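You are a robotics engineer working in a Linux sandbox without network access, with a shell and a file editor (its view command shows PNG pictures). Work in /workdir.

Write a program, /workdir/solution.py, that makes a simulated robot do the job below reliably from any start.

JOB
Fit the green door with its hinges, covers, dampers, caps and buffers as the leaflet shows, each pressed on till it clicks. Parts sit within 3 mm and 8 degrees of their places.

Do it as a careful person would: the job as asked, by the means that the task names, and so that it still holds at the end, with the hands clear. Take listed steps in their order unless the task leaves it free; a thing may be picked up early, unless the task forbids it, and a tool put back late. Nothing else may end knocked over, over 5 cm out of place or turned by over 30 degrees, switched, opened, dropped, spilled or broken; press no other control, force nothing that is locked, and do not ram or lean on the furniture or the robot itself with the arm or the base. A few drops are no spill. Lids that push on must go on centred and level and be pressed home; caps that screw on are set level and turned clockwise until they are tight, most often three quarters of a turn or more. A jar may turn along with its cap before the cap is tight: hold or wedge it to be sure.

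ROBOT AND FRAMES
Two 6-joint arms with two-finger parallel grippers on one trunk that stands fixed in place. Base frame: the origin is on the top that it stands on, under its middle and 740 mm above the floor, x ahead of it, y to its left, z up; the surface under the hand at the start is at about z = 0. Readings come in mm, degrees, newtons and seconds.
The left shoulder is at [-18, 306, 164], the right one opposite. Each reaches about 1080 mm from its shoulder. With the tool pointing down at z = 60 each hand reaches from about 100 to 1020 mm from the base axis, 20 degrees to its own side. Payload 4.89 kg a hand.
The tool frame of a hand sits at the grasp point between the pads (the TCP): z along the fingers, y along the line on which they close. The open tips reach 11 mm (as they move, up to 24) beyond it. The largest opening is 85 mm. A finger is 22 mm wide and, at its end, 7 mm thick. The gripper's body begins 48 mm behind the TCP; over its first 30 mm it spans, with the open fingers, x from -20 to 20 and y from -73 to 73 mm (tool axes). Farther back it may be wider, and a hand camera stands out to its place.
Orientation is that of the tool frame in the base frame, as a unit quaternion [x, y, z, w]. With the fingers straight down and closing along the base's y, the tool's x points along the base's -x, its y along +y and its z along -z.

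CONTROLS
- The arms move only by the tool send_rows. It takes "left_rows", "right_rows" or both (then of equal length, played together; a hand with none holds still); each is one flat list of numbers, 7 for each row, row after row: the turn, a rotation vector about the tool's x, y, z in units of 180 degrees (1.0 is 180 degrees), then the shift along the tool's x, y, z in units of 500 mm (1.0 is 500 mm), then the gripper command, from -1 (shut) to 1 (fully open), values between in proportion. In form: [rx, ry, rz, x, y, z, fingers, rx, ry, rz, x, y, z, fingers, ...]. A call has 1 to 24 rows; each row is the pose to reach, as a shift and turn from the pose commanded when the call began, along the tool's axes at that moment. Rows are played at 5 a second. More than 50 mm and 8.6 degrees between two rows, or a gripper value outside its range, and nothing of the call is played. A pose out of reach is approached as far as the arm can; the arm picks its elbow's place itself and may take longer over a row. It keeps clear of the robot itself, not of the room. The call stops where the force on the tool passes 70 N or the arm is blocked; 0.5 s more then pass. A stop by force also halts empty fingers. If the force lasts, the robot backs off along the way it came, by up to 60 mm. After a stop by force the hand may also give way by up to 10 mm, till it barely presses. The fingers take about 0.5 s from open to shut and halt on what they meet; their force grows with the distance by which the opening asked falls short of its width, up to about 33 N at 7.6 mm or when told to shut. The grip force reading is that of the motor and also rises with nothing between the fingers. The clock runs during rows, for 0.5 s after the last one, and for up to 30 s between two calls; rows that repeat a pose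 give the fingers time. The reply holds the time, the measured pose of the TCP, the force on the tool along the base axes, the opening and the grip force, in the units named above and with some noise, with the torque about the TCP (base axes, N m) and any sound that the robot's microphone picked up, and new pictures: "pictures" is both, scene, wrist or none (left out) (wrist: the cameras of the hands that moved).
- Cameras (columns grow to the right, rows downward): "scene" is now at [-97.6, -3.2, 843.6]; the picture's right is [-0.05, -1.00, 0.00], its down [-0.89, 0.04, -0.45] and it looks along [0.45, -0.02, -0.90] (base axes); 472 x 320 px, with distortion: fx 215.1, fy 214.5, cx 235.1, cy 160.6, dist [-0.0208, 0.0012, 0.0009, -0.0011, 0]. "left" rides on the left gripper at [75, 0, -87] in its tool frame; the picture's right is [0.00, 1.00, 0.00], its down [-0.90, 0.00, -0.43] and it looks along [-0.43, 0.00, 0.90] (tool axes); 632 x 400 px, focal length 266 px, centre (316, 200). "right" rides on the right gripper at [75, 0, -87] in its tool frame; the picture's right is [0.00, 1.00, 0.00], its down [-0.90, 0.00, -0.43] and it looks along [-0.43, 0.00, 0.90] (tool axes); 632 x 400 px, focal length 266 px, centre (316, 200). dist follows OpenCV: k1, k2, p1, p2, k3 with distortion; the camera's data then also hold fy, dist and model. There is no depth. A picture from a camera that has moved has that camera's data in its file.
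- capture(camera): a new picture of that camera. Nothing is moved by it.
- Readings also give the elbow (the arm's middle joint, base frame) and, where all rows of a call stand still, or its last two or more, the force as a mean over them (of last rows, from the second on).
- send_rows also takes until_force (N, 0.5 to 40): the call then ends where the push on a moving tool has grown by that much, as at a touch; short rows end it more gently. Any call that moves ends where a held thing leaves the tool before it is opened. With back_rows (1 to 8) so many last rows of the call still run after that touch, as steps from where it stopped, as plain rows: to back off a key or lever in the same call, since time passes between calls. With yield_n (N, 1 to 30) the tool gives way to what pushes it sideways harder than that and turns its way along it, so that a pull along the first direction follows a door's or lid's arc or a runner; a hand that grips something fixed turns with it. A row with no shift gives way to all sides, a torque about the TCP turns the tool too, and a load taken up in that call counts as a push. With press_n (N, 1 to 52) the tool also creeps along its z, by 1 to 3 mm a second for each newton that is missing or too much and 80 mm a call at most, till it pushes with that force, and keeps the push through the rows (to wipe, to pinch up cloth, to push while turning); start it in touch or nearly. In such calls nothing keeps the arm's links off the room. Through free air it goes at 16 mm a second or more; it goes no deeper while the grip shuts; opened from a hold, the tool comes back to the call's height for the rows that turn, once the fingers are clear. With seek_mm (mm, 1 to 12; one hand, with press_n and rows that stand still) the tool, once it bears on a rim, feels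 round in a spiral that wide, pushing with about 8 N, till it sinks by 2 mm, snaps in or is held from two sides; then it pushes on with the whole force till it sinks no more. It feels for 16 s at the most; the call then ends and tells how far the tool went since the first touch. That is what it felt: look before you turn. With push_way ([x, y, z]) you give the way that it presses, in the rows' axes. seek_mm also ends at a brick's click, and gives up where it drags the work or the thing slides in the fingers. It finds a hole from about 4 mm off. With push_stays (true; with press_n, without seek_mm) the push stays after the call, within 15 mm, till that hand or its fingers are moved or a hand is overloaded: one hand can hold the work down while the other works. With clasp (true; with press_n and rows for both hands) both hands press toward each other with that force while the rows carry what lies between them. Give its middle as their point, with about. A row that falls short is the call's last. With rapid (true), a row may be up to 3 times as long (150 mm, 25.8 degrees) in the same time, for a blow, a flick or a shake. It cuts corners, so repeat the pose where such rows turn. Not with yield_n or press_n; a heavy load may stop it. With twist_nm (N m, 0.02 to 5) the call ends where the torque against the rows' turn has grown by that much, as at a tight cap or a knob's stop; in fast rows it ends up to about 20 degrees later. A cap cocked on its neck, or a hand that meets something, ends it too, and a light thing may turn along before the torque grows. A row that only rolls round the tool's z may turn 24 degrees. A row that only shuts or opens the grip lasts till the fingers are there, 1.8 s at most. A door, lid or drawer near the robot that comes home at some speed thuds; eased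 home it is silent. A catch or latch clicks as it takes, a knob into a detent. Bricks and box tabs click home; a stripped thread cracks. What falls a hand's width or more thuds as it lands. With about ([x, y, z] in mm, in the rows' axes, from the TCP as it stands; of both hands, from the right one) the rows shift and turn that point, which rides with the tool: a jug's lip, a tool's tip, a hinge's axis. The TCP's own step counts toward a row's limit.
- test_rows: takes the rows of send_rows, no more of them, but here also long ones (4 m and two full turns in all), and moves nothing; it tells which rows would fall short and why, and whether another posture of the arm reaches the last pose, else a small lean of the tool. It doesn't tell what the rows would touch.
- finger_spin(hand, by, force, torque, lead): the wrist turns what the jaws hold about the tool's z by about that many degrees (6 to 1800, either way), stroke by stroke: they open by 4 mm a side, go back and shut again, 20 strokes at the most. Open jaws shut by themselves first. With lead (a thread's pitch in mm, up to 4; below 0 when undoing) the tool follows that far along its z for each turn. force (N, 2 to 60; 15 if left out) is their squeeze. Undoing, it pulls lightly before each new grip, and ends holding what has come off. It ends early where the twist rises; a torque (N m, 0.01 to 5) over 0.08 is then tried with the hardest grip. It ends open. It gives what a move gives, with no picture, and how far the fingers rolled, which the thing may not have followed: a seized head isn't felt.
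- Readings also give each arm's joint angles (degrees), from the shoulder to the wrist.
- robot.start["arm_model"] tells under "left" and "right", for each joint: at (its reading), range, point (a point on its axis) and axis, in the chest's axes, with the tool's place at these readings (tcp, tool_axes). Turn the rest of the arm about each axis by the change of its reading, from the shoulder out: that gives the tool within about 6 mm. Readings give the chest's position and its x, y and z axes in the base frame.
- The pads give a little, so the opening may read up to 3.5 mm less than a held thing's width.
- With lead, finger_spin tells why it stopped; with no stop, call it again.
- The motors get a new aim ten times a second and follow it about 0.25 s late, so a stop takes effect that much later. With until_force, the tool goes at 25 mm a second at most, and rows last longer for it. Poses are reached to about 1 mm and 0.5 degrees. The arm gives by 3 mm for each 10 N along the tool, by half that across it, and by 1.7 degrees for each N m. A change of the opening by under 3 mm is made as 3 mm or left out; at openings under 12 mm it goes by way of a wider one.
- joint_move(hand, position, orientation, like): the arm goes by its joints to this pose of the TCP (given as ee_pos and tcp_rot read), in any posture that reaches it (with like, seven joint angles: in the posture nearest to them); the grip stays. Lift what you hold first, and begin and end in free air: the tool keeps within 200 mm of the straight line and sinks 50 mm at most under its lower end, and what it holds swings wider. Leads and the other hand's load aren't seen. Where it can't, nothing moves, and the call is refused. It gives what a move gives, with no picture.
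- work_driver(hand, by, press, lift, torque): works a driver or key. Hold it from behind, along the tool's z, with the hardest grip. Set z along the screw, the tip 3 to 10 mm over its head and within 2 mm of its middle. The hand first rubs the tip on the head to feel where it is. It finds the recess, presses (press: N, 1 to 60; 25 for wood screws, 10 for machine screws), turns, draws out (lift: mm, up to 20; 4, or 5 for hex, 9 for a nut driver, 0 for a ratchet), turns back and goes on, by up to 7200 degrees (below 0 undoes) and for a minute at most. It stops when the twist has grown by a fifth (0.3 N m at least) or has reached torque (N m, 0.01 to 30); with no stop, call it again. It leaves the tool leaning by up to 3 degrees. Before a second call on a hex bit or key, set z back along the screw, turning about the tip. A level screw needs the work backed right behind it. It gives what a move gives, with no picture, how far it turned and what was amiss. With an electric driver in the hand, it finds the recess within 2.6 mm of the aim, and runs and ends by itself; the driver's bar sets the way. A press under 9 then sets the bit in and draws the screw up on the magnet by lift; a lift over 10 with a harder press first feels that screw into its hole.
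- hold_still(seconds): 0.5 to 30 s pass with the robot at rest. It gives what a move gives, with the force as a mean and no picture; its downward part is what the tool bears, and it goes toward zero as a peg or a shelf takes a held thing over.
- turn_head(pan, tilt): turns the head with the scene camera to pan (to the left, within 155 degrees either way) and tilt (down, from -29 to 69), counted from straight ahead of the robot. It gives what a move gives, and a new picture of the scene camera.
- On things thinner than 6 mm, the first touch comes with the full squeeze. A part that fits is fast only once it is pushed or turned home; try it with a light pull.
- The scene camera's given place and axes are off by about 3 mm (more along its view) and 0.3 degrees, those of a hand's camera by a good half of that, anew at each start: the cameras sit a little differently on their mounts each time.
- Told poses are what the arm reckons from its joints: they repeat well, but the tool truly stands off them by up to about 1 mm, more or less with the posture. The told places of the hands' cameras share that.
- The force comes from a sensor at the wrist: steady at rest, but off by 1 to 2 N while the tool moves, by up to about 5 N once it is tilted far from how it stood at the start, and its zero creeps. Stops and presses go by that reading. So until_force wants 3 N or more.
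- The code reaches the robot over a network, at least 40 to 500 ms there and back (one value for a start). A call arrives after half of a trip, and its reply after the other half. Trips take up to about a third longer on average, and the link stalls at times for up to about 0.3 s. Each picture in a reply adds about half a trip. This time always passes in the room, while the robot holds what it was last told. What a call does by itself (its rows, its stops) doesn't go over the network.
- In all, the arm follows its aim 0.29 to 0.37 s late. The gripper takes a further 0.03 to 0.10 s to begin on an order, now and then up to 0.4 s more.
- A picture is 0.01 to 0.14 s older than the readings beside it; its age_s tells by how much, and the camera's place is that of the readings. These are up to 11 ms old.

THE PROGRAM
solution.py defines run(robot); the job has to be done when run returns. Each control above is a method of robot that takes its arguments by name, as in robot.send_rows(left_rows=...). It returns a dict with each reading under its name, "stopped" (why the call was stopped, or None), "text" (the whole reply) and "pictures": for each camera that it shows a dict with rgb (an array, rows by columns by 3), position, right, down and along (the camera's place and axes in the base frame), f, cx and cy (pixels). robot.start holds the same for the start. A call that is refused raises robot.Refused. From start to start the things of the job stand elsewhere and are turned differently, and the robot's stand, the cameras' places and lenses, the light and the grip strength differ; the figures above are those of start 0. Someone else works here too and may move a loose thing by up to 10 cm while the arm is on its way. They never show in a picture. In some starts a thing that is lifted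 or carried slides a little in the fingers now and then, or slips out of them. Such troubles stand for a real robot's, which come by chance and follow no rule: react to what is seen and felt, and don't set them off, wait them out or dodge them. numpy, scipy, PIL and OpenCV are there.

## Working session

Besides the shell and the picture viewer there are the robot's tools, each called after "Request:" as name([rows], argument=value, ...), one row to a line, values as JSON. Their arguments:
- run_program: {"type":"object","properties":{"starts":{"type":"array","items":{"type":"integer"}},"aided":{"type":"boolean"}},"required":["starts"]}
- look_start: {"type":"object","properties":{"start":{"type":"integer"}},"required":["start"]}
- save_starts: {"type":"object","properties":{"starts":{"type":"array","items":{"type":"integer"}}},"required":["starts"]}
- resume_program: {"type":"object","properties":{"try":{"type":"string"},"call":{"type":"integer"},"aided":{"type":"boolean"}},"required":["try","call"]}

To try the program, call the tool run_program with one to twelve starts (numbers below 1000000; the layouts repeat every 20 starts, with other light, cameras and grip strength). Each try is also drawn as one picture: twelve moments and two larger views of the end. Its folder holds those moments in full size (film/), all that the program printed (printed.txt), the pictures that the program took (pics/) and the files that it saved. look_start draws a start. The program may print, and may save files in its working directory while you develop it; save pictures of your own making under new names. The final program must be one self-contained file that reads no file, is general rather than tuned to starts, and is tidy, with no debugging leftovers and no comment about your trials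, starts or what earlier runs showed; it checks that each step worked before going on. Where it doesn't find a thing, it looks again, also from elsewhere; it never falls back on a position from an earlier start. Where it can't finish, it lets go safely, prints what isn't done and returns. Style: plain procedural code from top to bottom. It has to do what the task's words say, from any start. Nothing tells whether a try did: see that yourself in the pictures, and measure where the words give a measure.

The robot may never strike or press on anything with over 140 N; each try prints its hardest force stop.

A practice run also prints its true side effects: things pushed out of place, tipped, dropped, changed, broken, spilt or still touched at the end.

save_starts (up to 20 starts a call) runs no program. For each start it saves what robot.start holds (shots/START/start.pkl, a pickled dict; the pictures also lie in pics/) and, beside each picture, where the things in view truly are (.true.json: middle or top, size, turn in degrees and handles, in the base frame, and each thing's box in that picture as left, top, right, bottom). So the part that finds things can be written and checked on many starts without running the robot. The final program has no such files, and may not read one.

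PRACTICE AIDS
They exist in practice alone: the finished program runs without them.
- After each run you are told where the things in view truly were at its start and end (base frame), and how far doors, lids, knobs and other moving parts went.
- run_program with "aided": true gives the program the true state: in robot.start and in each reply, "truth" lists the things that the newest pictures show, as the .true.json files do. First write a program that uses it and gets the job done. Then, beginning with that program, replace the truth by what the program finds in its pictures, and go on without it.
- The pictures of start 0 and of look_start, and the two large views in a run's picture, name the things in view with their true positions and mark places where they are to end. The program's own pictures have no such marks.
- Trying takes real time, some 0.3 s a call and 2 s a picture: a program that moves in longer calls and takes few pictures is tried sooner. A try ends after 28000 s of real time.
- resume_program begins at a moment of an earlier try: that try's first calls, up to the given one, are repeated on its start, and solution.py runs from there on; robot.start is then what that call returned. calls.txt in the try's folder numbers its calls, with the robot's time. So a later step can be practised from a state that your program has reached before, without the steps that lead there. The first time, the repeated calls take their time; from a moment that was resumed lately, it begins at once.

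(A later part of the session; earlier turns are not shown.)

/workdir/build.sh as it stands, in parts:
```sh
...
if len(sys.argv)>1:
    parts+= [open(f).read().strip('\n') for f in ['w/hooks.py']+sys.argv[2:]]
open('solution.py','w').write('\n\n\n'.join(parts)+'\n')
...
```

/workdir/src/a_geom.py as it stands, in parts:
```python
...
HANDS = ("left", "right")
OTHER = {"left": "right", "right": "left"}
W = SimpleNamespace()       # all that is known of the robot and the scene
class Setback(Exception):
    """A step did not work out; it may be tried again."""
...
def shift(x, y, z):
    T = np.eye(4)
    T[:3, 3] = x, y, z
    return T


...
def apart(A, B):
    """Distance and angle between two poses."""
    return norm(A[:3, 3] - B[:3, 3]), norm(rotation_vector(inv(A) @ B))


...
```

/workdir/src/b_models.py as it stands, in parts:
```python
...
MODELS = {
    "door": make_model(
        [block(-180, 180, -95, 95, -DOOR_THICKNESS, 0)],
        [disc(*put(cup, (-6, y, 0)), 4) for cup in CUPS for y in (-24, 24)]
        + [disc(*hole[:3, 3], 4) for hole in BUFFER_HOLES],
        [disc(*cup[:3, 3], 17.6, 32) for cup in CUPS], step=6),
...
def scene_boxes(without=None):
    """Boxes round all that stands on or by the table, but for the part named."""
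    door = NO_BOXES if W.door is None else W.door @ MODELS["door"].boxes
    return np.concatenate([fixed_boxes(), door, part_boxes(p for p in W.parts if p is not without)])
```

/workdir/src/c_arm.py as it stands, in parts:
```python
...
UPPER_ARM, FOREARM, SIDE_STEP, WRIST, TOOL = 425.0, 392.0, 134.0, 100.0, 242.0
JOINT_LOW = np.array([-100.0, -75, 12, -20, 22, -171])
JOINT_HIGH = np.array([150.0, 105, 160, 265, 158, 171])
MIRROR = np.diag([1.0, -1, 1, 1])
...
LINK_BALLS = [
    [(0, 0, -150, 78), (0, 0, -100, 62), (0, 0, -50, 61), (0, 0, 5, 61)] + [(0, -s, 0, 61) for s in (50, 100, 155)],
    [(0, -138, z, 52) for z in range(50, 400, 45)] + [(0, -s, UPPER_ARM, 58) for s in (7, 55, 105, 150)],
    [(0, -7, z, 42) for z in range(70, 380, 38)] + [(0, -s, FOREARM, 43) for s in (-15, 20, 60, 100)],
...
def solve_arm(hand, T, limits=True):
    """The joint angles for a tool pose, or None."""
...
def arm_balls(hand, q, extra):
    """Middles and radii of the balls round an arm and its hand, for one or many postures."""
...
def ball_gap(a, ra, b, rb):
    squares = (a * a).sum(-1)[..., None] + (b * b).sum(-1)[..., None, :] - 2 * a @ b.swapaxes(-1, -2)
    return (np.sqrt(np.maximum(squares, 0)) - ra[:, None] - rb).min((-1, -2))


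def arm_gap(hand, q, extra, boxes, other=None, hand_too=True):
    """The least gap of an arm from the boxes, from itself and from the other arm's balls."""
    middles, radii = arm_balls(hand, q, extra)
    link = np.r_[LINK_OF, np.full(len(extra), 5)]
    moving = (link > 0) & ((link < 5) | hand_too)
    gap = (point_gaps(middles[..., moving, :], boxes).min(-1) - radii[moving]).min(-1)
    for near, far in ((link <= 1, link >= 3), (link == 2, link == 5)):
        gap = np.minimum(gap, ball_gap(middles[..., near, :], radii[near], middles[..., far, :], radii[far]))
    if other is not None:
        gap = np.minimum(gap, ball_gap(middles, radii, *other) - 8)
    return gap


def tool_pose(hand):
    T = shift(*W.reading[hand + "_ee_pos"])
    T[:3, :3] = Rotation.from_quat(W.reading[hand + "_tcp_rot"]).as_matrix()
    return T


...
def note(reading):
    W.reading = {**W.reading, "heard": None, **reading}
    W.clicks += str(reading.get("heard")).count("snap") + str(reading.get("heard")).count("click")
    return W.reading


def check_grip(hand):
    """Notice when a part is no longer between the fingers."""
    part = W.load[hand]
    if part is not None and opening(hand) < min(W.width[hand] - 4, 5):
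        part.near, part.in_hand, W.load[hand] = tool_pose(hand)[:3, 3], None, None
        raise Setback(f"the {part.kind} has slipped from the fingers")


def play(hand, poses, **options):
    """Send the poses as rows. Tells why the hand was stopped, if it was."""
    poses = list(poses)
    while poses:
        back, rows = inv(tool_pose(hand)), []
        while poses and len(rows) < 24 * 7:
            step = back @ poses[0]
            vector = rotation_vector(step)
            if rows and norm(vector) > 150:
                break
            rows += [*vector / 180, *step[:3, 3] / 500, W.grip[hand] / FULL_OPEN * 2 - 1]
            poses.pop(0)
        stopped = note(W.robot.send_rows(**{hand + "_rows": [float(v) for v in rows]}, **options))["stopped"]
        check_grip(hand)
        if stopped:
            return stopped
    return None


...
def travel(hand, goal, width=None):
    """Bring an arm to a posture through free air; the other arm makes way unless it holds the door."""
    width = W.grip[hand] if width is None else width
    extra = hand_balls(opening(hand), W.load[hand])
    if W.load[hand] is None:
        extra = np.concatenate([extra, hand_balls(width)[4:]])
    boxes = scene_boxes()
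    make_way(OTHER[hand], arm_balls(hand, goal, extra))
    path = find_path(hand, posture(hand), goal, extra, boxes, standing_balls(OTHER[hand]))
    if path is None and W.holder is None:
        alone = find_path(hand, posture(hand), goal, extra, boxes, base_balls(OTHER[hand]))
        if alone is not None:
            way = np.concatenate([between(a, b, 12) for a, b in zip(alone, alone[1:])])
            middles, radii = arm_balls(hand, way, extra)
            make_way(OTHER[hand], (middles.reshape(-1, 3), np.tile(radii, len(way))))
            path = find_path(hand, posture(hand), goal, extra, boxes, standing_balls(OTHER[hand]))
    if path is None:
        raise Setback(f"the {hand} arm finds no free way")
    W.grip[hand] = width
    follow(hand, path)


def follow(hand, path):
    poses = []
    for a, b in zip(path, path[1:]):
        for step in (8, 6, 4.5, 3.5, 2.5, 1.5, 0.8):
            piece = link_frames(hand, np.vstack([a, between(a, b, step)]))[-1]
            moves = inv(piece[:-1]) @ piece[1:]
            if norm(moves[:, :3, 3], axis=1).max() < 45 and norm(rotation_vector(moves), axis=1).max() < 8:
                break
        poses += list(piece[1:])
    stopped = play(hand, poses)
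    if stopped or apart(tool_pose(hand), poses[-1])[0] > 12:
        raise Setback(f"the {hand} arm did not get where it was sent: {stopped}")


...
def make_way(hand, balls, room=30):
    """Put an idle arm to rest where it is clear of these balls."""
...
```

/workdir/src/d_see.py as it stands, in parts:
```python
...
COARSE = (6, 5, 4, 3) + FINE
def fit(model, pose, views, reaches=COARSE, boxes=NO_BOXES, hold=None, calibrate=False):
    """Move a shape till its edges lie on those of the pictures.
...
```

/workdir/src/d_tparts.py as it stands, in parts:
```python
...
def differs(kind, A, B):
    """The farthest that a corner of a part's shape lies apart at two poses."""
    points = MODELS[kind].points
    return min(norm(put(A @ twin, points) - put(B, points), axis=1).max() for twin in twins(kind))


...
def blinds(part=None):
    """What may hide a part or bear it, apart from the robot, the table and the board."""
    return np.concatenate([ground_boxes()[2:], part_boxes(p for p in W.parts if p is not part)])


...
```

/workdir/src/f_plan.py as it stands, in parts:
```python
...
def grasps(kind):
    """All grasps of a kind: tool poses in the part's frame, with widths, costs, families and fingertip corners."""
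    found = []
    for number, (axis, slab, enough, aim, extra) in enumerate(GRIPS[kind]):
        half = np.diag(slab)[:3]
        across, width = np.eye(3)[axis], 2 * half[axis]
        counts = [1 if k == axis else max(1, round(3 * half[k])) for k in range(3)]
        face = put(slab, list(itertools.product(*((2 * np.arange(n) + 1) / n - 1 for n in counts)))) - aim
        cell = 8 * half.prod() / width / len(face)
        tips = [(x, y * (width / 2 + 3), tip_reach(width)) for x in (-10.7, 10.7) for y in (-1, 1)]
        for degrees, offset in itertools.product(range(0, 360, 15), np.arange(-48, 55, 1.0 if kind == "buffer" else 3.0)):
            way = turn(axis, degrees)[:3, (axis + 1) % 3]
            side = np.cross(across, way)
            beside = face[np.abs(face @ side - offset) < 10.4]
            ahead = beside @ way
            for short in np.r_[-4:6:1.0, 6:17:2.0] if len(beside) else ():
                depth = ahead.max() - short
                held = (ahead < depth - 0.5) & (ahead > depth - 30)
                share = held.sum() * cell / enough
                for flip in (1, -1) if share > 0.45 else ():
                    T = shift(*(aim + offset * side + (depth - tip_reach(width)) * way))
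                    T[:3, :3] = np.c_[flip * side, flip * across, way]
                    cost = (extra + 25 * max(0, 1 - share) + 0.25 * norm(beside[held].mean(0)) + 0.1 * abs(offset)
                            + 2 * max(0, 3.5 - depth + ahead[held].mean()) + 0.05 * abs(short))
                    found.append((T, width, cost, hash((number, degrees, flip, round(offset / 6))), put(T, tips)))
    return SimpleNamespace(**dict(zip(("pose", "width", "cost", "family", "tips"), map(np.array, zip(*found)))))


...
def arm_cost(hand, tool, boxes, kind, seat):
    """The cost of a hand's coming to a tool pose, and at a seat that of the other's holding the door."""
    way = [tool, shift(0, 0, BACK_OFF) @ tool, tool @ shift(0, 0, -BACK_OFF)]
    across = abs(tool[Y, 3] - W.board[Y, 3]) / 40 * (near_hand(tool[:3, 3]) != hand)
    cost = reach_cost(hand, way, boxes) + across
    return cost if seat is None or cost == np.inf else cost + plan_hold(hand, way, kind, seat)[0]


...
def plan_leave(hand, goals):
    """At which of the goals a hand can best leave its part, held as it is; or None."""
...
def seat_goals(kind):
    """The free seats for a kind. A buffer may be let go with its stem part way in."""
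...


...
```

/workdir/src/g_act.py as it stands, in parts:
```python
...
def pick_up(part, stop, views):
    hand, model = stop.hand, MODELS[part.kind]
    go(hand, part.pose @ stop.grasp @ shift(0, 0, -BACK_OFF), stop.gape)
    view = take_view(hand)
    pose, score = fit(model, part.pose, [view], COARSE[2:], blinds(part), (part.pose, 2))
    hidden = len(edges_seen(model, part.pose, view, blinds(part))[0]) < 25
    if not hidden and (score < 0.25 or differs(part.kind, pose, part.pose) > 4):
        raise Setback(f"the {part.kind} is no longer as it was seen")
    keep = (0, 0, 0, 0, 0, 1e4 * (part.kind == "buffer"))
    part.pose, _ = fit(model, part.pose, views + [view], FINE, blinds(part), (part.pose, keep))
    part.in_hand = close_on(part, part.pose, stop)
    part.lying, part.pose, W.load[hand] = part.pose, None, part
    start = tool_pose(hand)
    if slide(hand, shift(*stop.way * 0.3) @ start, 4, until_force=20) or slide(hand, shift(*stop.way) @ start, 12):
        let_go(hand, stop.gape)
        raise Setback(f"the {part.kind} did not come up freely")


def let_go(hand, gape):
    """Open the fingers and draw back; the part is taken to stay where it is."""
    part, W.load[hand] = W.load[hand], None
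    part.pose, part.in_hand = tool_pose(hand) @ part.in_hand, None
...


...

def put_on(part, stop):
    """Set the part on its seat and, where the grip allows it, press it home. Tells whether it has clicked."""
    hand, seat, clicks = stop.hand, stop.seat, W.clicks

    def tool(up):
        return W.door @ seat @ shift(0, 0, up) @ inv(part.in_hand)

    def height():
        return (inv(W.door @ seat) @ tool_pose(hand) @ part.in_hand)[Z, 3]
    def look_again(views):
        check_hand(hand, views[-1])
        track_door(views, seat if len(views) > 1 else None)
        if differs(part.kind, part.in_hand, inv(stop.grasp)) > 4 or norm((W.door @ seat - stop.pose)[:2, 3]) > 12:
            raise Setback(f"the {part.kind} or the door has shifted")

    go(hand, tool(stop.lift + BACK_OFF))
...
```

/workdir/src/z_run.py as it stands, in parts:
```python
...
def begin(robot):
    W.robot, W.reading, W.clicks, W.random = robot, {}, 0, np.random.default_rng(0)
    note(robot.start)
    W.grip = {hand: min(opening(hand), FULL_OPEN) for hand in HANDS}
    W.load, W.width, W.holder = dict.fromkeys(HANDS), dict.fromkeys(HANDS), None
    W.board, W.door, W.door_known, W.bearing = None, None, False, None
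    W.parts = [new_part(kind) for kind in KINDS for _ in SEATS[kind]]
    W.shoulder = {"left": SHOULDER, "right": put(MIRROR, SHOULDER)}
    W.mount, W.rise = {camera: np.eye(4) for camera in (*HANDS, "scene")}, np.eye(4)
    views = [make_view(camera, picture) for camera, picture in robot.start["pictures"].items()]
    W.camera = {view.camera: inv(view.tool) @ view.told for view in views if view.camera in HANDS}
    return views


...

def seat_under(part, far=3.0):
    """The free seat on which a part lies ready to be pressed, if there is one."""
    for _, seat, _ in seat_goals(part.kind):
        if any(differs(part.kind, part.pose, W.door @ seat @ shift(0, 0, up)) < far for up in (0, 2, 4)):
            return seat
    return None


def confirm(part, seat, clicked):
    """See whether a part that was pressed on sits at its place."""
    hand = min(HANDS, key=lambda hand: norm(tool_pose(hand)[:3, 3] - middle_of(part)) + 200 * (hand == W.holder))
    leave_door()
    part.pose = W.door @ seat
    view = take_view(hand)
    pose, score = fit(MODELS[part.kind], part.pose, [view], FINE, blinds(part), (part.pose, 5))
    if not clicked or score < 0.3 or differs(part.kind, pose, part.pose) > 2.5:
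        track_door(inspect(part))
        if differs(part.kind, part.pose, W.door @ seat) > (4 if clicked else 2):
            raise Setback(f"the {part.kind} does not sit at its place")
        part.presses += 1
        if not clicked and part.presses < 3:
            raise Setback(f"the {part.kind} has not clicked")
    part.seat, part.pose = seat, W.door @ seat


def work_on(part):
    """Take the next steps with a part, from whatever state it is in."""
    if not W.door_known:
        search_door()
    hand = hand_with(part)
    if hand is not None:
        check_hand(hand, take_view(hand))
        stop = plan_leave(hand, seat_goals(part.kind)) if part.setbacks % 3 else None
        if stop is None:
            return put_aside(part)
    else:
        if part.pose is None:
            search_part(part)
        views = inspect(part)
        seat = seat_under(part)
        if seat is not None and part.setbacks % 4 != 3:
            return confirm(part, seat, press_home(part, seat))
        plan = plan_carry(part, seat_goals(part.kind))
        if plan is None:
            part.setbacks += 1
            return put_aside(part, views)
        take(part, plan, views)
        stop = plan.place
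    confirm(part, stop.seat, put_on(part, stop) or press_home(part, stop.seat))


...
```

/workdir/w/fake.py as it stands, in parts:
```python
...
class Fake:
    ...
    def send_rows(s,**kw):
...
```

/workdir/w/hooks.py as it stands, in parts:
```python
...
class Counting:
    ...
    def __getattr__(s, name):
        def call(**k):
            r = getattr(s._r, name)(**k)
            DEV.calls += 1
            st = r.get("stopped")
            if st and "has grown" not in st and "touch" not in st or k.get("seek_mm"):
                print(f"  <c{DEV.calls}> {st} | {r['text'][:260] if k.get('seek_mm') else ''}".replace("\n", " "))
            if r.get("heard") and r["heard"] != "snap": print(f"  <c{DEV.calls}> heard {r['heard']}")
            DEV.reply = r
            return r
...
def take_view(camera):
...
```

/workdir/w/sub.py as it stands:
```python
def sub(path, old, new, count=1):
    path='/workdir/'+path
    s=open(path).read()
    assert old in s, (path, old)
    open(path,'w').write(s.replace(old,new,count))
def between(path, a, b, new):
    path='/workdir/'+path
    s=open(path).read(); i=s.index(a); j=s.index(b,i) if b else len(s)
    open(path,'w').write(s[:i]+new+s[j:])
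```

```bash
cd /workdir && cat > /tmp/e1.py <<'P'
exec(open('/workdir/w/sub.py').read())
sub('src/c_arm.py','JOINT_HIGH = np.array([150.0, 105, 160, 265, 158, 171])','JOINT_HIGH = np.array([150.0, 105, 157, 265, 158, 171])')
sub('src/c_arm.py','''    [(0, 0, -150, 78), (0, 0, -100, 62), (0, 0, -50, 61), (0, 0, 5, 61)] + [(0, -s, 0, 61) for s in (50, 100, 155)],
    [(0, -138, z, 52) for z in range(50, 400, 45)] + [(0, -s, UPPER_ARM, 58) for s in (7, 55, 105, 150)],''',
'''    [(0, 0, -150, 88), (0, 0, -100, 77), (0, 0, -50, 77), (0, 0, 5, 77)] + [(0, -s, 0, 77) for s in (50, 100, 155)],
    [(0, -138, z, 62 if z < 100 else 52) for z in range(50, 400, 45)]
    + [(0, -s, UPPER_ARM, 58) for s in (7, 55, 105, 150)],''')
sub('src/c_arm.py','''    """The least gap of an arm from the boxes, from itself and from the other arm's balls."""''',
'''    """The least gap of an arm from the boxes, itself, the other arm's balls and postures that it has balked at."""''')
sub('src/c_arm.py','''        gap = np.minimum(gap, ball_gap(middles, radii, *other) - 8)
    return gap''','''        gap = np.minimum(gap, ball_gap(middles, radii, *other) - 8)
    for balked in W.balked[hand]:
        gap = np.minimum(gap, 2 * np.abs(q - balked).max(-1))
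    return gap''')
sub('src/c_arm.py','''    while poses:
        back, rows = inv(tool_pose(hand)), []''','''    while poses:
        back, rows, last = inv(tool_pose(hand)), [], None''')
sub('src/c_arm.py','''            poses.pop(0)
        stopped = note(W.robot.send_rows(**{hand + "_rows": [float(v) for v in rows]}, **options))["stopped"]
        check_grip(hand)
        if stopped:
            return stopped
    return None''','''            last = poses.pop(0)
        stopped = note(W.robot.send_rows(**{hand + "_rows": [float(v) for v in rows]}, **options))["stopped"]
        check_grip(hand)
        if not stopped and "press_n" not in options and apart(tool_pose(hand), last)[0] > 10:
            W.balked[hand] += [q for q in [solve_arm(hand, (poses or [last])[-1])] if q is not None]
            stopped = "it fell short"
        if stopped:
            return stopped
    return None''')
sub('src/c_arm.py','''    if stopped or apart(tool_pose(hand), poses[-1])[0] > 12:
''','''    if stopped:
''')
sub('src/c_arm.py','''    boxes = scene_boxes()
    make_way(OTHER[hand], arm_balls(hand, goal, extra))''','''    boxes = scene_boxes()
    if arm_gap(hand, goal, extra[:1], boxes, hand_too=False) < 0:
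        raise Setback(f"there is no room for the {hand} arm")
    make_way(OTHER[hand], arm_balls(hand, goal, extra))''')
sub('src/z_run.py','''    W.board, W.door, W.door_known, W.bearing = None, None, False, None
''','''    W.board, W.door, W.door_known, W.bearing = None, None, False, None
    W.balked = {hand: [] for hand in HANDS}
''')
sub('src/z_run.py','''    part.seat, part.pose = seat, W.door @ seat
''','''    part.seat, part.pose = seat, W.door @ seat
    W.balked = {hand: [] for hand in HANDS}
''')
sub('src/f_plan.py',"abs(tool[Y, 3] - W.board[Y, 3]) / 40 *","abs(tool[Y, 3] - W.board[Y, 3]) / 25 *")
sub('src/f_plan.py','''                            + 2 * max(0, 3.5 - depth + ahead[held].mean()) + 0.05 * abs(short))
''','''                            + 2 * max(0, 3.5 - depth + ahead[held].mean()) + 0.05 * abs(short)
                            + 7 * (kind == "hinge" and T[X, X] > 0))
''')
sub('src/g_act.py','''        if differs(part.kind, part.in_hand, inv(stop.grasp)) > 4 or norm((W.door @ seat - stop.pose)[:2, 3]) > 12:
            raise Setback(f"the {part.kind} or the door has shifted")
''','''        goal = W.door @ seat @ shift(0, 0, stop.lift)
        if max(differs(part.kind, part.in_hand, inv(stop.grasp)), differs(part.kind, goal, stop.pose) / 3) > 3:
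            if plan_leave(hand, [(goal, seat, 0)]) is None:
                raise Setback(f"the {part.kind} or the door has shifted")
''')
sub('src/g_act.py','''    let_go(hand, stop.gape)
    return W.clicks > clicks
''','''    let_go(hand, stop.gape)
    if W.clicks == clicks:
        pose, score = fit(MODELS[part.kind], part.pose, [take_view(hand)], COARSE, blinds(part), (part.pose, 3))
        if score < 0.3 or not lies_on(part.kind, pose, seat):
            raise Setback(f"the {part.kind} is not seen to lie on its seat")
    return W.clicks > clicks
''')
sub('src/g_act.py','''def put_on(part, stop):''','''def lies_on(kind, pose, seat):
    return any(differs(kind, pose, W.door @ seat @ shift(0, 0, up)) < 3 for up in (0, 2, 4, 6))


def put_on(part, stop):''')
between('src/z_run.py','def seat_under','def confirm','')
sub('src/z_run.py','''        seat = seat_under(part)
''','''        seat = next((seat for _, seat, _ in seat_goals(part.kind) if lies_on(part.kind, part.pose, seat)), None)
''')
sub('w/hooks.py','''if st and "has grown" not in st and "touch" not in st or''','''if st and "has grown" not in st and "changed by as much" not in st and "touch" not in st or''')
P
python3 /tmp/e1.py && cat w/t9.py w/dev.py && ./build.sh dev
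```

```text
exec(open('/workdir/w/dev.py').read())
def brief(s): return f"{s.hand[0]}w{s.width:.0f}t{angle((s.pose@s.grasp)[:3,2],-UP):.0f}"+(f"L{s.lift:.0f}" if s.lift>.1 else "")
def load_state(s):
    load_start(s); st=pickle.load(open(f'/workdir/w/state{s}.pkl','rb')); old=st.pop('parts')
    for k in ('board','door','mount','camera','rise'): setattr(W,k,st[k])
    for p,o in zip(W.parts,old):
        p.pose=o.pose
        if p.kind=='buffer': p.pose=min((p.pose@turn(Z,a) for a in range(0,180)),key=lambda T:abs(T[2,1]))
if __name__=='__main__' and sys.argv[0].endswith('t9.py'):
  for s in map(int,sys.argv[1:]):
    load_state(s); print('--',s,[p.kind for p in W.parts if p.kind!='hinge' and box_gap(part_boxes([p]),work_boxes())<12])
    for kind in KINDS:
        for p in [p for p in W.parts if p.kind==kind]:
            t=time.time()
            pl=plan_carry(p,seat_goals(kind))
            if pl is None:
                site=make_site(kind,p.pose,scene_boxes(p),PICK_GAPES); n=[len(good_stops([site],h,3)) for h in HANDS]
                t1=time.time()-t
                pl=plan_carry(p,rest_goals(p,p.pose,True))
                print('\n  ',kind,middle_of(p).round(),'NONE',n,round(t1),'aside:',pl and (round(pl.cost),brief(pl.pick),brief(pl.place),pl.place.pose[:3,3].round()),round(time.time()-t))
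                seat=free_seats(kind)[0]
            else:
                print(f" {kind[:3]} c{pl.cost:.0f} {brief(pl.pick)}{'>' if pl.meeting is None else '=H='}{brief(pl.place)} {time.time()-t:.0f}s",end=';',flush=True)
                seat=pl.place.seat
            p.seat=seat; p.pose=W.door@seat
    print()
import sys,pickle,json,time,glob,os
sys.path.insert(0,'/workdir/w')
SRC=sorted(glob.glob('/workdir/src/[a-z]_*.py'))
for f in SRC: exec(compile(open(f).read(),f,'exec'))
from mont import mont
np.set_printoptions(precision=2,suppress=True,linewidth=170)
def truth(s):
    out={}
    for f in glob.glob(f'/workdir/shots/{s%20}/pics/*.true.json'):
        for o in json.load(open(f))['things']: out[(o['name'],tuple(o['centre']))]=o
    return list(out.values())
def load_start(s):
    return begin(SimpleNamespace(start=pickle.load(open(f'/workdir/shots/{s}/start.pkl','rb'))))
def load_run(name):
    d=pickle.load(open(f'/workdir/runs/{name}/dev.pkl','rb'))
    s=int(name.split('start')[1])
    if not hasattr(W,'camera'): load_start(s%20)
    for k,v in d['state'].items(): setattr(W,k,v)
    views=[]
    for i,x in enumerate(d['views']):
        v=SimpleNamespace(**x); v.rgb=cv2.imdecode(x['png'],1); v.image=cv2.GaussianBlur(v.rgb.astype(np.float32),(0,0),0.6); v.number=i; views.append(v)
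    return views,d['log']
def draw(kind,T,view,size=260,r=None,boxes=NO_BOXES,gamma=0.7,dots=True):
    m=MODELS[kind]; e=edges_seen(m,T,view,boxes)
    uv=project(view,put(T,m.points))[0]
    c=(uv.min(0)+uv.max(0))/2; r=r or (uv.max(0)-uv.min(0)).max()/2+10; sc=size/(2*r)
    A=np.array([[sc,0,size/2-c[0]*sc],[0,sc,size/2-c[1]*sc]])
    im=cv2.warpAffine(view.rgb,A,(size,size),flags=cv2.INTER_CUBIC)
    im=(255*(im/255.)**gamma).astype(np.uint8)
    if dots and len(e[0]):
        for p in project(view,put(T,e[1]))[0]@A[:,:2].T+A[:,2]: cv2.circle(im,(int(round(p[0])),int(round(p[1]))),1,(255,0,255),-1)
    return im
def at_view(v):
    vars(W).update(pickle.loads(v.state))
2243 solution.py
```

```bash
cd /workdir && (OMP_NUM_THREADS=1 timeout 550 python3 w/t9.py 0 1 4 8 10 > /tmp/a.txt 2>&1 & OMP_NUM_THREADS=1 timeout 550 python3 w/t9.py 2 3 12 16 17 > /tmp/b.txt 2>&1; wait; cat /tmp/a.txt /tmp/b.txt)
```

```text
-- 0 []
 hin c15 rw16t11>rw16t15 1s; hin c11 rw16t3>rw16t0 0s; cov c22 rw23t11>rw23t0 1s; cov c38 rw69t6>rw69t0 0s; dam c69 lw39t0=H=rw23t0 4s; dam c16 lw39t4>lw39t0 0s; cap c13 lw22t3>lw22t0 1s; cap c27 lw22t1>lw22t0 0s; buf c73 rw8t4=H=lw14t15L3 13s; buf c66 rw8t2=H=lw14t15L3 13s;
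-- 1 []
 hin c2 lw16t3>lw16t0 0s; hin c9 rw16t4>rw16t0 0s; cov c30 lw69t15>lw69t0 0s; cov c26 rw69t4>rw69t0 0s; dam c4 lw23t2>lw23t0 0s; dam c9 rw23t1>rw23t0 0s; cap c42 rw22t15>rw22t15 0s; cap c19 lw22t2>lw22t0 0s; buf c76 rw8t3=H=lw14t0L3 8s; buf c55 rw14t58>rw14t30L5 6s;
-- 4 []
 hin c18 lw16t8>lw16t2 1s; hin c7 rw16t4>rw16t2 0s; cov c28 rw23t8>rw23t2 1s; cov c34 lw23t5>lw23t2 1s; dam c9 rw23t3>rw23t2 0s; dam c26 rw23t2>rw23t2 1s; cap c7 rw22t0>rw22t2 0s; cap c22 rw22t3>rw22t2 0s; buf c64 rw8t2=H=lw14t2L3 11s;
   buffer [524. 446.   6.] NONE [1, 0] 5 aside: (52, 'lw18t3', 'lw18t3', array([322., 343.,  16.])) 7

-- 8 []
 hin c4 lw16t16>lw16t0 0s; hin c7 rw16t2>rw16t0 0s; cov c71 rw23t27>rw23t30 0s; cov c18 rw69t4>rw69t0 0s; dam c12 lw23t13>lw23t15 0s; dam c52 lw23t45>lw23t45 6s;
   cap [172. 390.  15.] NONE [3, 3] 12 aside: (49, 'rw30t32', 'rw30t30', array([285., 110.,  41.])) 12
 cap c11 rw22t8>rw22t0 0s;
   buffer [158. 208.   9.] NONE [1, 3] 3 aside: None 6
 buf c38 lw14t6>lw14t60L3 0s;
-- 10 []
 hin c15 rw16t10>rw16t2 0s; hin c5 rw16t0>rw16t2 0s; cov c39 lw69t11>lw69t2 0s; cov c26 rw69t4>rw69t2 0s; dam c8 rw23t18>rw23t17 0s; dam c60 lw39t3=H=rw23t2 2s; cap c14 lw22t3>lw22t2 1s; cap c18 rw22t15>rw22t13 1s; buf c72 rw8t1=H=lw14t2L3 8s;
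   buffer [ 422. -348.   17.] NONE [2, 3] 4 aside: None 7

-- 2 []

   hinge [194. 416.  16.] NONE [0, 0] 1 aside: None 5
 hin c14 rw16t2>rw16t15 0s; cov c23 rw69t6>rw69t15 1s; cov c9 lw69t4>lw69t0 0s; dam c5 lw23t3>lw23t0 1s; dam c4 rw23t5>rw23t0 0s; cap c15 rw22t4>rw22t0 2s; cap c11 rw22t12>rw22t15 1s; buf c56 rw8t2=H=lw14t0L3 18s;
   buffer [381. 431.  15.] NONE [3, 3] 14 aside: (17, 'lw18t4', 'lw18t3', array([321., 463.,  16.])) 15

-- 3 []
 hin c2 rw16t9>rw16t0 0s; hin c4 lw16t9>lw16t15 0s; cov c27 rw23t15>rw23t0 0s; cov c29 lw23t15>lw23t15 0s; dam c4 rw23t2>rw23t0 0s; dam c11 lw23t15>lw23t15 0s; cap c8 lw22t4>lw22t0 0s; cap c18 rw22t15>rw22t15 1s;
   buffer [ 417. -170.   19.] NONE [0, 0] 2 aside: None 2
 buf c58 lw8t18=H=rw14t15L3 2s;
-- 12 []
 hin c9 lw16t2>lw16t15 1s; hin c10 rw16t9>rw16t15 0s; cov c23 rw69t5>rw69t0 0s; cov c31 rw23t12>rw23t0 1s; dam c10 lw23t2>lw23t0 0s; dam c8 rw23t4>rw23t0 0s;
   cap [356. 412.  15.] NONE [3, 3] 10 aside: (18, 'lw22t7', 'lw22t0', array([420.,  58.,  41.])) 10

   cap [ 230. -300.   17.] NONE [3, 3] 5 aside: (24, 'rw22t14', 'rw22t0', array([ 309., -275.,   16.])) 6
 buf c78 rw8t2=H=lw14t0L3 22s; buf c68 lw8t8=H=rw14t0L3 17s;
-- 16 ['damper']
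 hin c20 lw16t33>lw16t32 0s; hin c30 rw16t3>rw16t17 1s; cov c44 lw23t13>lw23t15 0s; cov c47 rw69t6>rw69t2 0s; dam c36 rw39t0>rw39t2 1s; dam c33 rw23t16>rw23t17 2s;
   cap [365. 501.  11.] NONE [3, 0] 2 aside: (31, 'lw30t5', 'lw30t30', array([309., 456.,  16.])) 3
 cap c36 lw22t25>lw22t2 0s; buf c61 lw8t17=H=rw14t15L3 12s; buf c61 rw8t5=H=lw14t15L3 7s;
-- 17 []
 hin c34 rw16t32>rw16t2 0s; hin c13 rw16t17>rw16t2 0s; cov c25 rw69t3>rw69t2 1s; cov c38 rw23t12>rw23t15 1s; dam c14 rw23t15>rw23t17 1s; dam c12 lw23t2>lw23t2 0s; cap c43 lw22t29>lw22t2 1s; cap c7 rw22t1>rw22t2 0s; buf c67 rw8t12=H=lw14t17L3 11s; buf c83 rw8t0=H=lw14t2L3 7s;
```

Request:
run_program(starts=[5,6])

```text
start 5: the program ran to its end; ended at 458 s after 243 calls; force stops 0; side effects: cup cover0 is still touched; picture: runs/014_start5/film.png
truly, at the start (base frame, mm): green cupboard door middle [293.0, 101.0, 25.0], turned 97.0 degrees; cup hinge middle [453.0, 348.0, 32.0], turned -90.0 degrees; cup hinge middle [453.0, -168.0, 32.0], turned -90.0 degrees; cup cover middle [280.0, 472.0, 13.0], turned 159.0 degrees; cup cover middle [501.0, -310.0, 11.0], turned 148.0 degrees; hinge damper middle [496.0, 418.0, 20.0], turned -99.0 degrees; hinge damper middle [364.0, -218.0, 20.0], turned 66.0 degrees; arm cap middle [359.0, 447.0, 15.0], turned -175.0 degrees; arm cap middle [344.0, -285.0, 15.0], turned -132.0 degrees; door buffer middle [471.0, 491.0, 16.0], turned -10.0 degrees; door buffer middle [257.0, -167.0, 16.0], turned 130.0 degrees; cracked rubber mount middle [292.0, -555.0, 28.0], turned -90.0 degrees; cracked rubber mount middle [247.0, -555.0, 28.0], turned -90.0 degrees; new rubber mount middle [292.0, -595.0, 28.0], turned -90.0 degrees; new rubber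 mount middle [247.0, -595.0, 28.0], turned -90.0 degrees; cracked rubber mount middle [202.0, -555.0, 28.0], turned -90.0 degrees
truly, at the end (base frame, mm): green cupboard door middle [293.0, 101.0, 25.0], turned 97.0 degrees; cup hinge middle [175.0, 202.0, 41.0], turned 97.0 degrees; cup hinge middle [204.0, -26.0, 41.0], turned 97.0 degrees; cup cover middle [468.0, 208.0, 229.0], turned -70.0 degrees; cup cover middle [244.0, -21.0, 39.0], turned 97.0 degrees; hinge damper middle [496.0, 418.0, 20.0], turned -99.0 degrees; hinge damper middle [364.0, -218.0, 20.0], turned 66.0 degrees; arm cap middle [359.0, 447.0, 15.0], turned -175.0 degrees; arm cap middle [344.0, -285.0, 15.0], turned -132.0 degrees; door buffer middle [471.0, 491.0, 16.0], turned -10.0 degrees; leaflet middle [625.0, 90.0, 133.0], turned -90.0 degrees; hinge parts board middle [365.0, 90.0, 13.0], turned -90.0 degrees
Setback: the cover or the door has shifted.
Setback: the door is not where it was.
Setback: there is no place to lay the cover.
Setback: there is no place to lay the cover.
Setback: there is no place to lay the cover.
Setback: there is no place to lay the cover.
Setback: there is no place to lay the cover.
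Setback: there is no place to lay the cover.
Setback: there is no place to lay the cover.
Setback: there is no place to lay the cover.
Setback: there is no place to lay the cover.
Setback: there is no place to lay the cover.
Setback: there is no place to lay the cover.
Setback: there is no place to lay the cover.
Setback: there is no place to lay the cover.
Setback: there is no place to lay the cover.
Setback: there is no place to lay the cover.
Setback: there is no place to lay the cover.
Not fitted: cover, damper, damper, cap, cap, buffer, buffer.
dev: sim 458.1 real 707 cpu 47 views 75

start 6: the program ran to its end; ended at 1365 s after 642 calls; force stops 0; side effects: buffer0 is still touched; picture: runs/014_start6/film.png
truly, at the start (base frame, mm): green cupboard door middle [306.0, 82.0, 22.0], turned 6.0 degrees; cup hinge middle [360.0, -204.0, 22.0], turned -169.0 degrees; cup cover middle [501.0, 444.0, 12.0], turned 179.0 degrees; cup cover middle [221.0, -214.0, 12.0], turned 180.0 degrees; hinge damper middle [335.0, 379.0, 20.0], turned 28.0 degrees; hinge damper middle [275.0, -266.0, 20.0], turned 146.0 degrees; arm cap middle [516.0, 346.0, 12.0], turned 89.0 degrees; arm cap middle [217.0, -114.0, 15.0], turned 134.0 degrees; door buffer middle [474.0, 391.0, 16.0], turned 9.0 degrees; leaflet middle [559.0, -750.0, 133.0], turned -90.0 degrees; pad plate middle [395.0, -625.0, 5.0], turned -90.0 degrees; new rubber mount middle [248.0, -595.0, 28.0], turned -90.0 degrees; spares block middle [225.0, -575.0, 8.0], turned -90.0 degrees
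truly, at the end (base frame, mm): green cupboard door middle [304.0, 81.0, 22.0], turned 6.0 degrees; cup hinge middle [179.0, 175.0, 34.0], turned 6.0 degrees; cup hinge middle [408.0, 197.0, 34.0], turned 6.0 degrees; cup cover middle [183.0, 134.0, 34.0], turned 6.0 degrees; cup cover middle [412.0, 156.0, 34.0], turned 7.0 degrees; hinge damper middle [180.0, 171.0, 51.0], turned 6.0 degrees; hinge damper middle [408.0, 193.0, 51.0], turned 6.0 degrees; arm cap middle [405.0, 230.0, 46.0], turned 5.0 degrees; arm cap middle [176.0, 208.0, 46.0], turned 5.0 degrees; door buffer middle [316.0, 107.0, 210.0], turned 57.0 degrees; door buffer middle [242.0, -63.0, 16.0], turned 133.0 degrees; hinge parts board middle [358.0, 104.0, 13.0], turned -90.0 degrees; leaflet middle [625.0, 90.0, 133.0], turned -90.0 degrees; cracked rubber mount middle [293.0, -555.0, 28.0], turned -90.0 degrees
Setback: the right arm did not get where it was sent: it fell short.
Setback: the cover or the door has shifted.
Setback: the door is not where it was.
Setback: the door is not where it was.
Setback: a cap is not where it was thought to be.
Setback: a cap is not where it was thought to be.
Setback: the fingers did not shut rightly on the buffer.
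Setback: there is no place to lay the buffer.
Setback: there is no place to lay the buffer.
Setback: there is no place to lay the buffer.
Setback: there is no place to lay the buffer.
Setback: there is no place to lay the buffer.
Setback: there is no place to lay the buffer.
Setback: there is no place to lay the buffer.
Setback: there is no place to lay the buffer.
Setback: there is no place to lay the buffer.
Setback: there is no place to lay the buffer.
Setback: there is no place to lay the buffer.
Setback: there is no place to lay the buffer.
Setback: there is no place to lay the buffer.
Setback: there is no place to lay the buffer.
Setback: there is no place to lay the buffer.
Setback: there is no place to lay the buffer.
Not fitted: buffer, buffer.
dev: sim 1365.2 real 2155 cpu 150 views 171
```

```bash
cd /workdir; grep -v "no place" runs/014_start5/log.txt | cut -c1-220 | head -90
```

```text
  [68 c40 v19] calibrate 0.54 door [293. 101.7 34.5][97.4 0.  0.] rise 1.0
  [68 c40 v19] take_stock hin[ 453. -167.   31.] hin[453. 349.  30.] cov[ 501. -309.   11.] cov[280. 473.  13.] dam[ 364. -218.   19.] dam[496. 419.  19.] cap[ 344. -284.   15.] cap[359. 448.  16.] buf[ 257. -166.   16.]
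 == hinge c40 t68 setbacks 0
  [99 c44 v21] inspect hinge r [420.6 -167.4  24.9][0.1 -0.2 0.1] moved 1.9 m0.44
  [99 c44 v21] plan_carry hinge to seat c0 r w16/36 t0 at [31.  0. 32.] room 0 -> r w16/28 t0 at [31.  0. 32.] room 0 [236. -22.] cpu 1
  [120 c52 v22] come_down r short -0.6
  [121 c53 v22] close_on o16.0 f[-1. -0.  0.]
  [133 c58 v23] check_hand 0.41 o16.0 d[0.7 0.1 -8.5][0.  2.6 -0.]
  [133 c58 v23] track_door 0.76 d[-0.1 -0.1 0.][-0. 0. -0.]
  [133 c58 v23] plan_leave r w17/29 t3 at [29. -0. 41.] room 0
  [133 c58 v23] hold_door None
  [137 c62 v25] check_hand 0.43 o16.0 d[0.1 -0.3 0.1][0.  0.1 -0.]
  [137 c62 v25] track_door 0.57 d[0.2 -0.2 -0.][-0. 0. -0.]
  [137 c62 v25] plan_leave r w17/29 t3 at [28.  0. 41.] room 0
  [147 c67 v25] come_down r short 2.9
  [153 c71 v26] hold_door None
  [161 c76 v26] come_down r short 2.6
  [168 c80 v26] press 0.6->-1.2 f[-4. -4. 22.] clicks 1
  [172 c83 v27] confirm hinge DONE clicked True
 == hinge c83 t172 setbacks 0
  [177 c87 v29] inspect hinge l [419.1 347.5 25.2][0.1 -0.6 -0.3] moved 2.2 m0.44
  [177 c87 v29] plan_carry hinge to seat c7 l w16/36 t1 at [31.  0. 32.] room 0 -> l w16/28 t0 at [31.  0. 32.] room 0 [206. 206.] cpu 0
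  [197 c95 v30] come_down l short 0.3
  [199 c96 v30] close_on o16.0 f[ 0. -0.  1.]
  [210 c101 v31] check_hand 0.44 o16.0 d[3.6 -0.4 -7.3][-0. -3.5 0.]
  [210 c101 v31] track_door 0.69 d[-0.5 1.3 0.][0. 0. 0.]
  [210 c101 v31] plan_leave l w17/29 t3 at [30.  0. 38.] room 0
  [227 c108 v31] come_down r short 3.1
  [230 c109 v31] hold_door (([-160.1,  -40.6,   -0.9]), ([-3., -3., 17.]))
  [233 c113 v33] check_hand 0.48 o16.0 d[-0.2 -0.6 -2.6][-0. -1.3 0.]
  [233 c113 v33] track_door 0.54 d[-0.2 -0.2 0.][0. -0. 0.]
  [233 c113 v33] plan_leave l w17/29 t5 at [32.  1. 40.] room 0
  [243 c118 v33] come_down l short 1.4
  [253 c124 v34] come_down l short 2.1
  [259 c128 v34] press 0.1->-1.3 f[-6.  4. 21.] clicks 1
  [266 c133 v35] confirm hinge DONE clicked True
 == cover c133 t266 setbacks 0
  [273 c137 v37] inspect cover r [501.3 -310.2  11.1][56.1 -11.9  8.6] moved 1.5 m0.81
  [273 c137 v37] plan_carry cover to seat c19 r w23/43 t15 at [ 0. 21. 23.] room 0 -> r w23/35 t0 at [ 0. 21. 23.] room 0 [243. -21.] cpu 1
  [288 c144 v38] come_down r short -0.1
  [290 c145 v38] close_on o23.2 f[ 0. -0.  0.]
  [297 c149 v39] check_hand 0.69 o22.8 d[0.7 0.2 -0.2][0. -0.  0.1]
  [297 c149 v39] track_door 0.47 d[0.6 -1.7 -0.][-0. -0. -0.]
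  [297 c149 v39] hold_door None
  [301 c153 v41] check_hand 0.74 o22.8 d[0.1 0.1 -0.1][-0. -0. -0.2]
  [301 c153 v41] track_door 0.45 d[-0.3 -0.2 0.][-0.1 -0. -0.]
  [311 c158 v41] come_down r short 1.4
  [316 c161 v41] press 0.3->-0.5 f[-2. -3. 17.] clicks 1
  [323 c166 v42] confirm cover DONE clicked True
 == cover c166 t323 setbacks 0
  [332 c170 v44] inspect cover l [279.7 471.2 13.3][68.6 0.9 -0.2] moved 2.6 m0.67
  [332 c170 v44] plan_carry cover to seat c28 l w69/85 t16 at [ 1.  0. 16.] room 0 -> l w69/81 t15 at [ 1.  0. 16.] room 0 [215. 208.] cpu 0
  [345 c177 v45] come_down l short -0.4
  [347 c178 v45] close_on o68.8 f[ 1. -1.  1.]
  [354 c182 v46] check_hand 0.73 o68.8 d[2.9 -1.4 1.6][0. -6. 0.]
  [354 c182 v46] track_door 0.48 d[-0.3 1.1 0.][0.1 0. 0.]
  [354 c182 v46] plan_leave None
Setback: the cover or the door has shifted.
 == cover c182 t354 setbacks 1
  [354 c183 v47] check_hand 0.70 o68.8 d[0. -0.8 -0.][0. 0.1 0.]
  [354 c183 v47] plan_leave None
  [354 c183 v47] plan_leave None
  [354 c183 v47] plan_leave l w70/82 t0 at [-0.  2. 15.] room 0
  [360 c186 v48] check_hand 0.75 o68.8 d[-0.1 0.7 0.][-0. -0. -0.]
  [370 c191 v48] come_down l short 5.8
 == cover c193 t374 setbacks 1
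  [378 c197 v50] inspect cover l [285.1 102.  37.9][1.8 4.4 0.1] moved 13.8 m0.80
  [378 c197 v50] plan_carry cover to seat c21 l w69/85 t4 at [-3.  0. 16.] room 0 -> l w69/81 t0 at [-3.  0. 16.] room 0 [214. 207.] cpu 0
  [397 c205 v51] come_down l short -0.8
  [398 c206 v51] close_on o68.8 f[-0. -1. -0.]
  [409 c211 v52] check_hand 0.77 o68.8 d[-0.9 1.3 5.3][0.  6.7 -0.]
Setback: the door is not where it was.
 == cover c211 t409 setbacks 2
  [436 c226 v59] search_door [293.6 101.9 34.2][97.3 -0. -0.1]
  [436 c227 v60] check_hand 0.78 o68.8 d[-0.3 0.2 -0.2][0. -0.3 -0.]
  [436 c227 v60] plan_leave None
  [436 c227 v60] plan_leave None
  [436 c227 v60] plan_leave None
 == cover c227 t436 setbacks 3
  [436 c228 v61] check_hand 0.80 o68.8 d[-0.  0.2 0.][0. -0.1 -0.]
  [436 c228 v61] plan_leave None
  [436 c228 v61] plan_leave None
 == cover c228 t436 setbacks 4
  [436 c229 v62] check_hand 0.80 o68.8 d[-0.  0.1 0.][0. -0.1 -0.]
  [436 c229 v62] plan_leave None
  [436 c229 v62] plan_leave None
  [436 c229 v62] plan_leave None
 == cover c229 t436 setbacks 5
  [436 c230 v63] check_hand 0.81 o68.8 d[-0.  0.1 0.][0. -0. -0.]
  [436 c230 v63] plan_leave None
```

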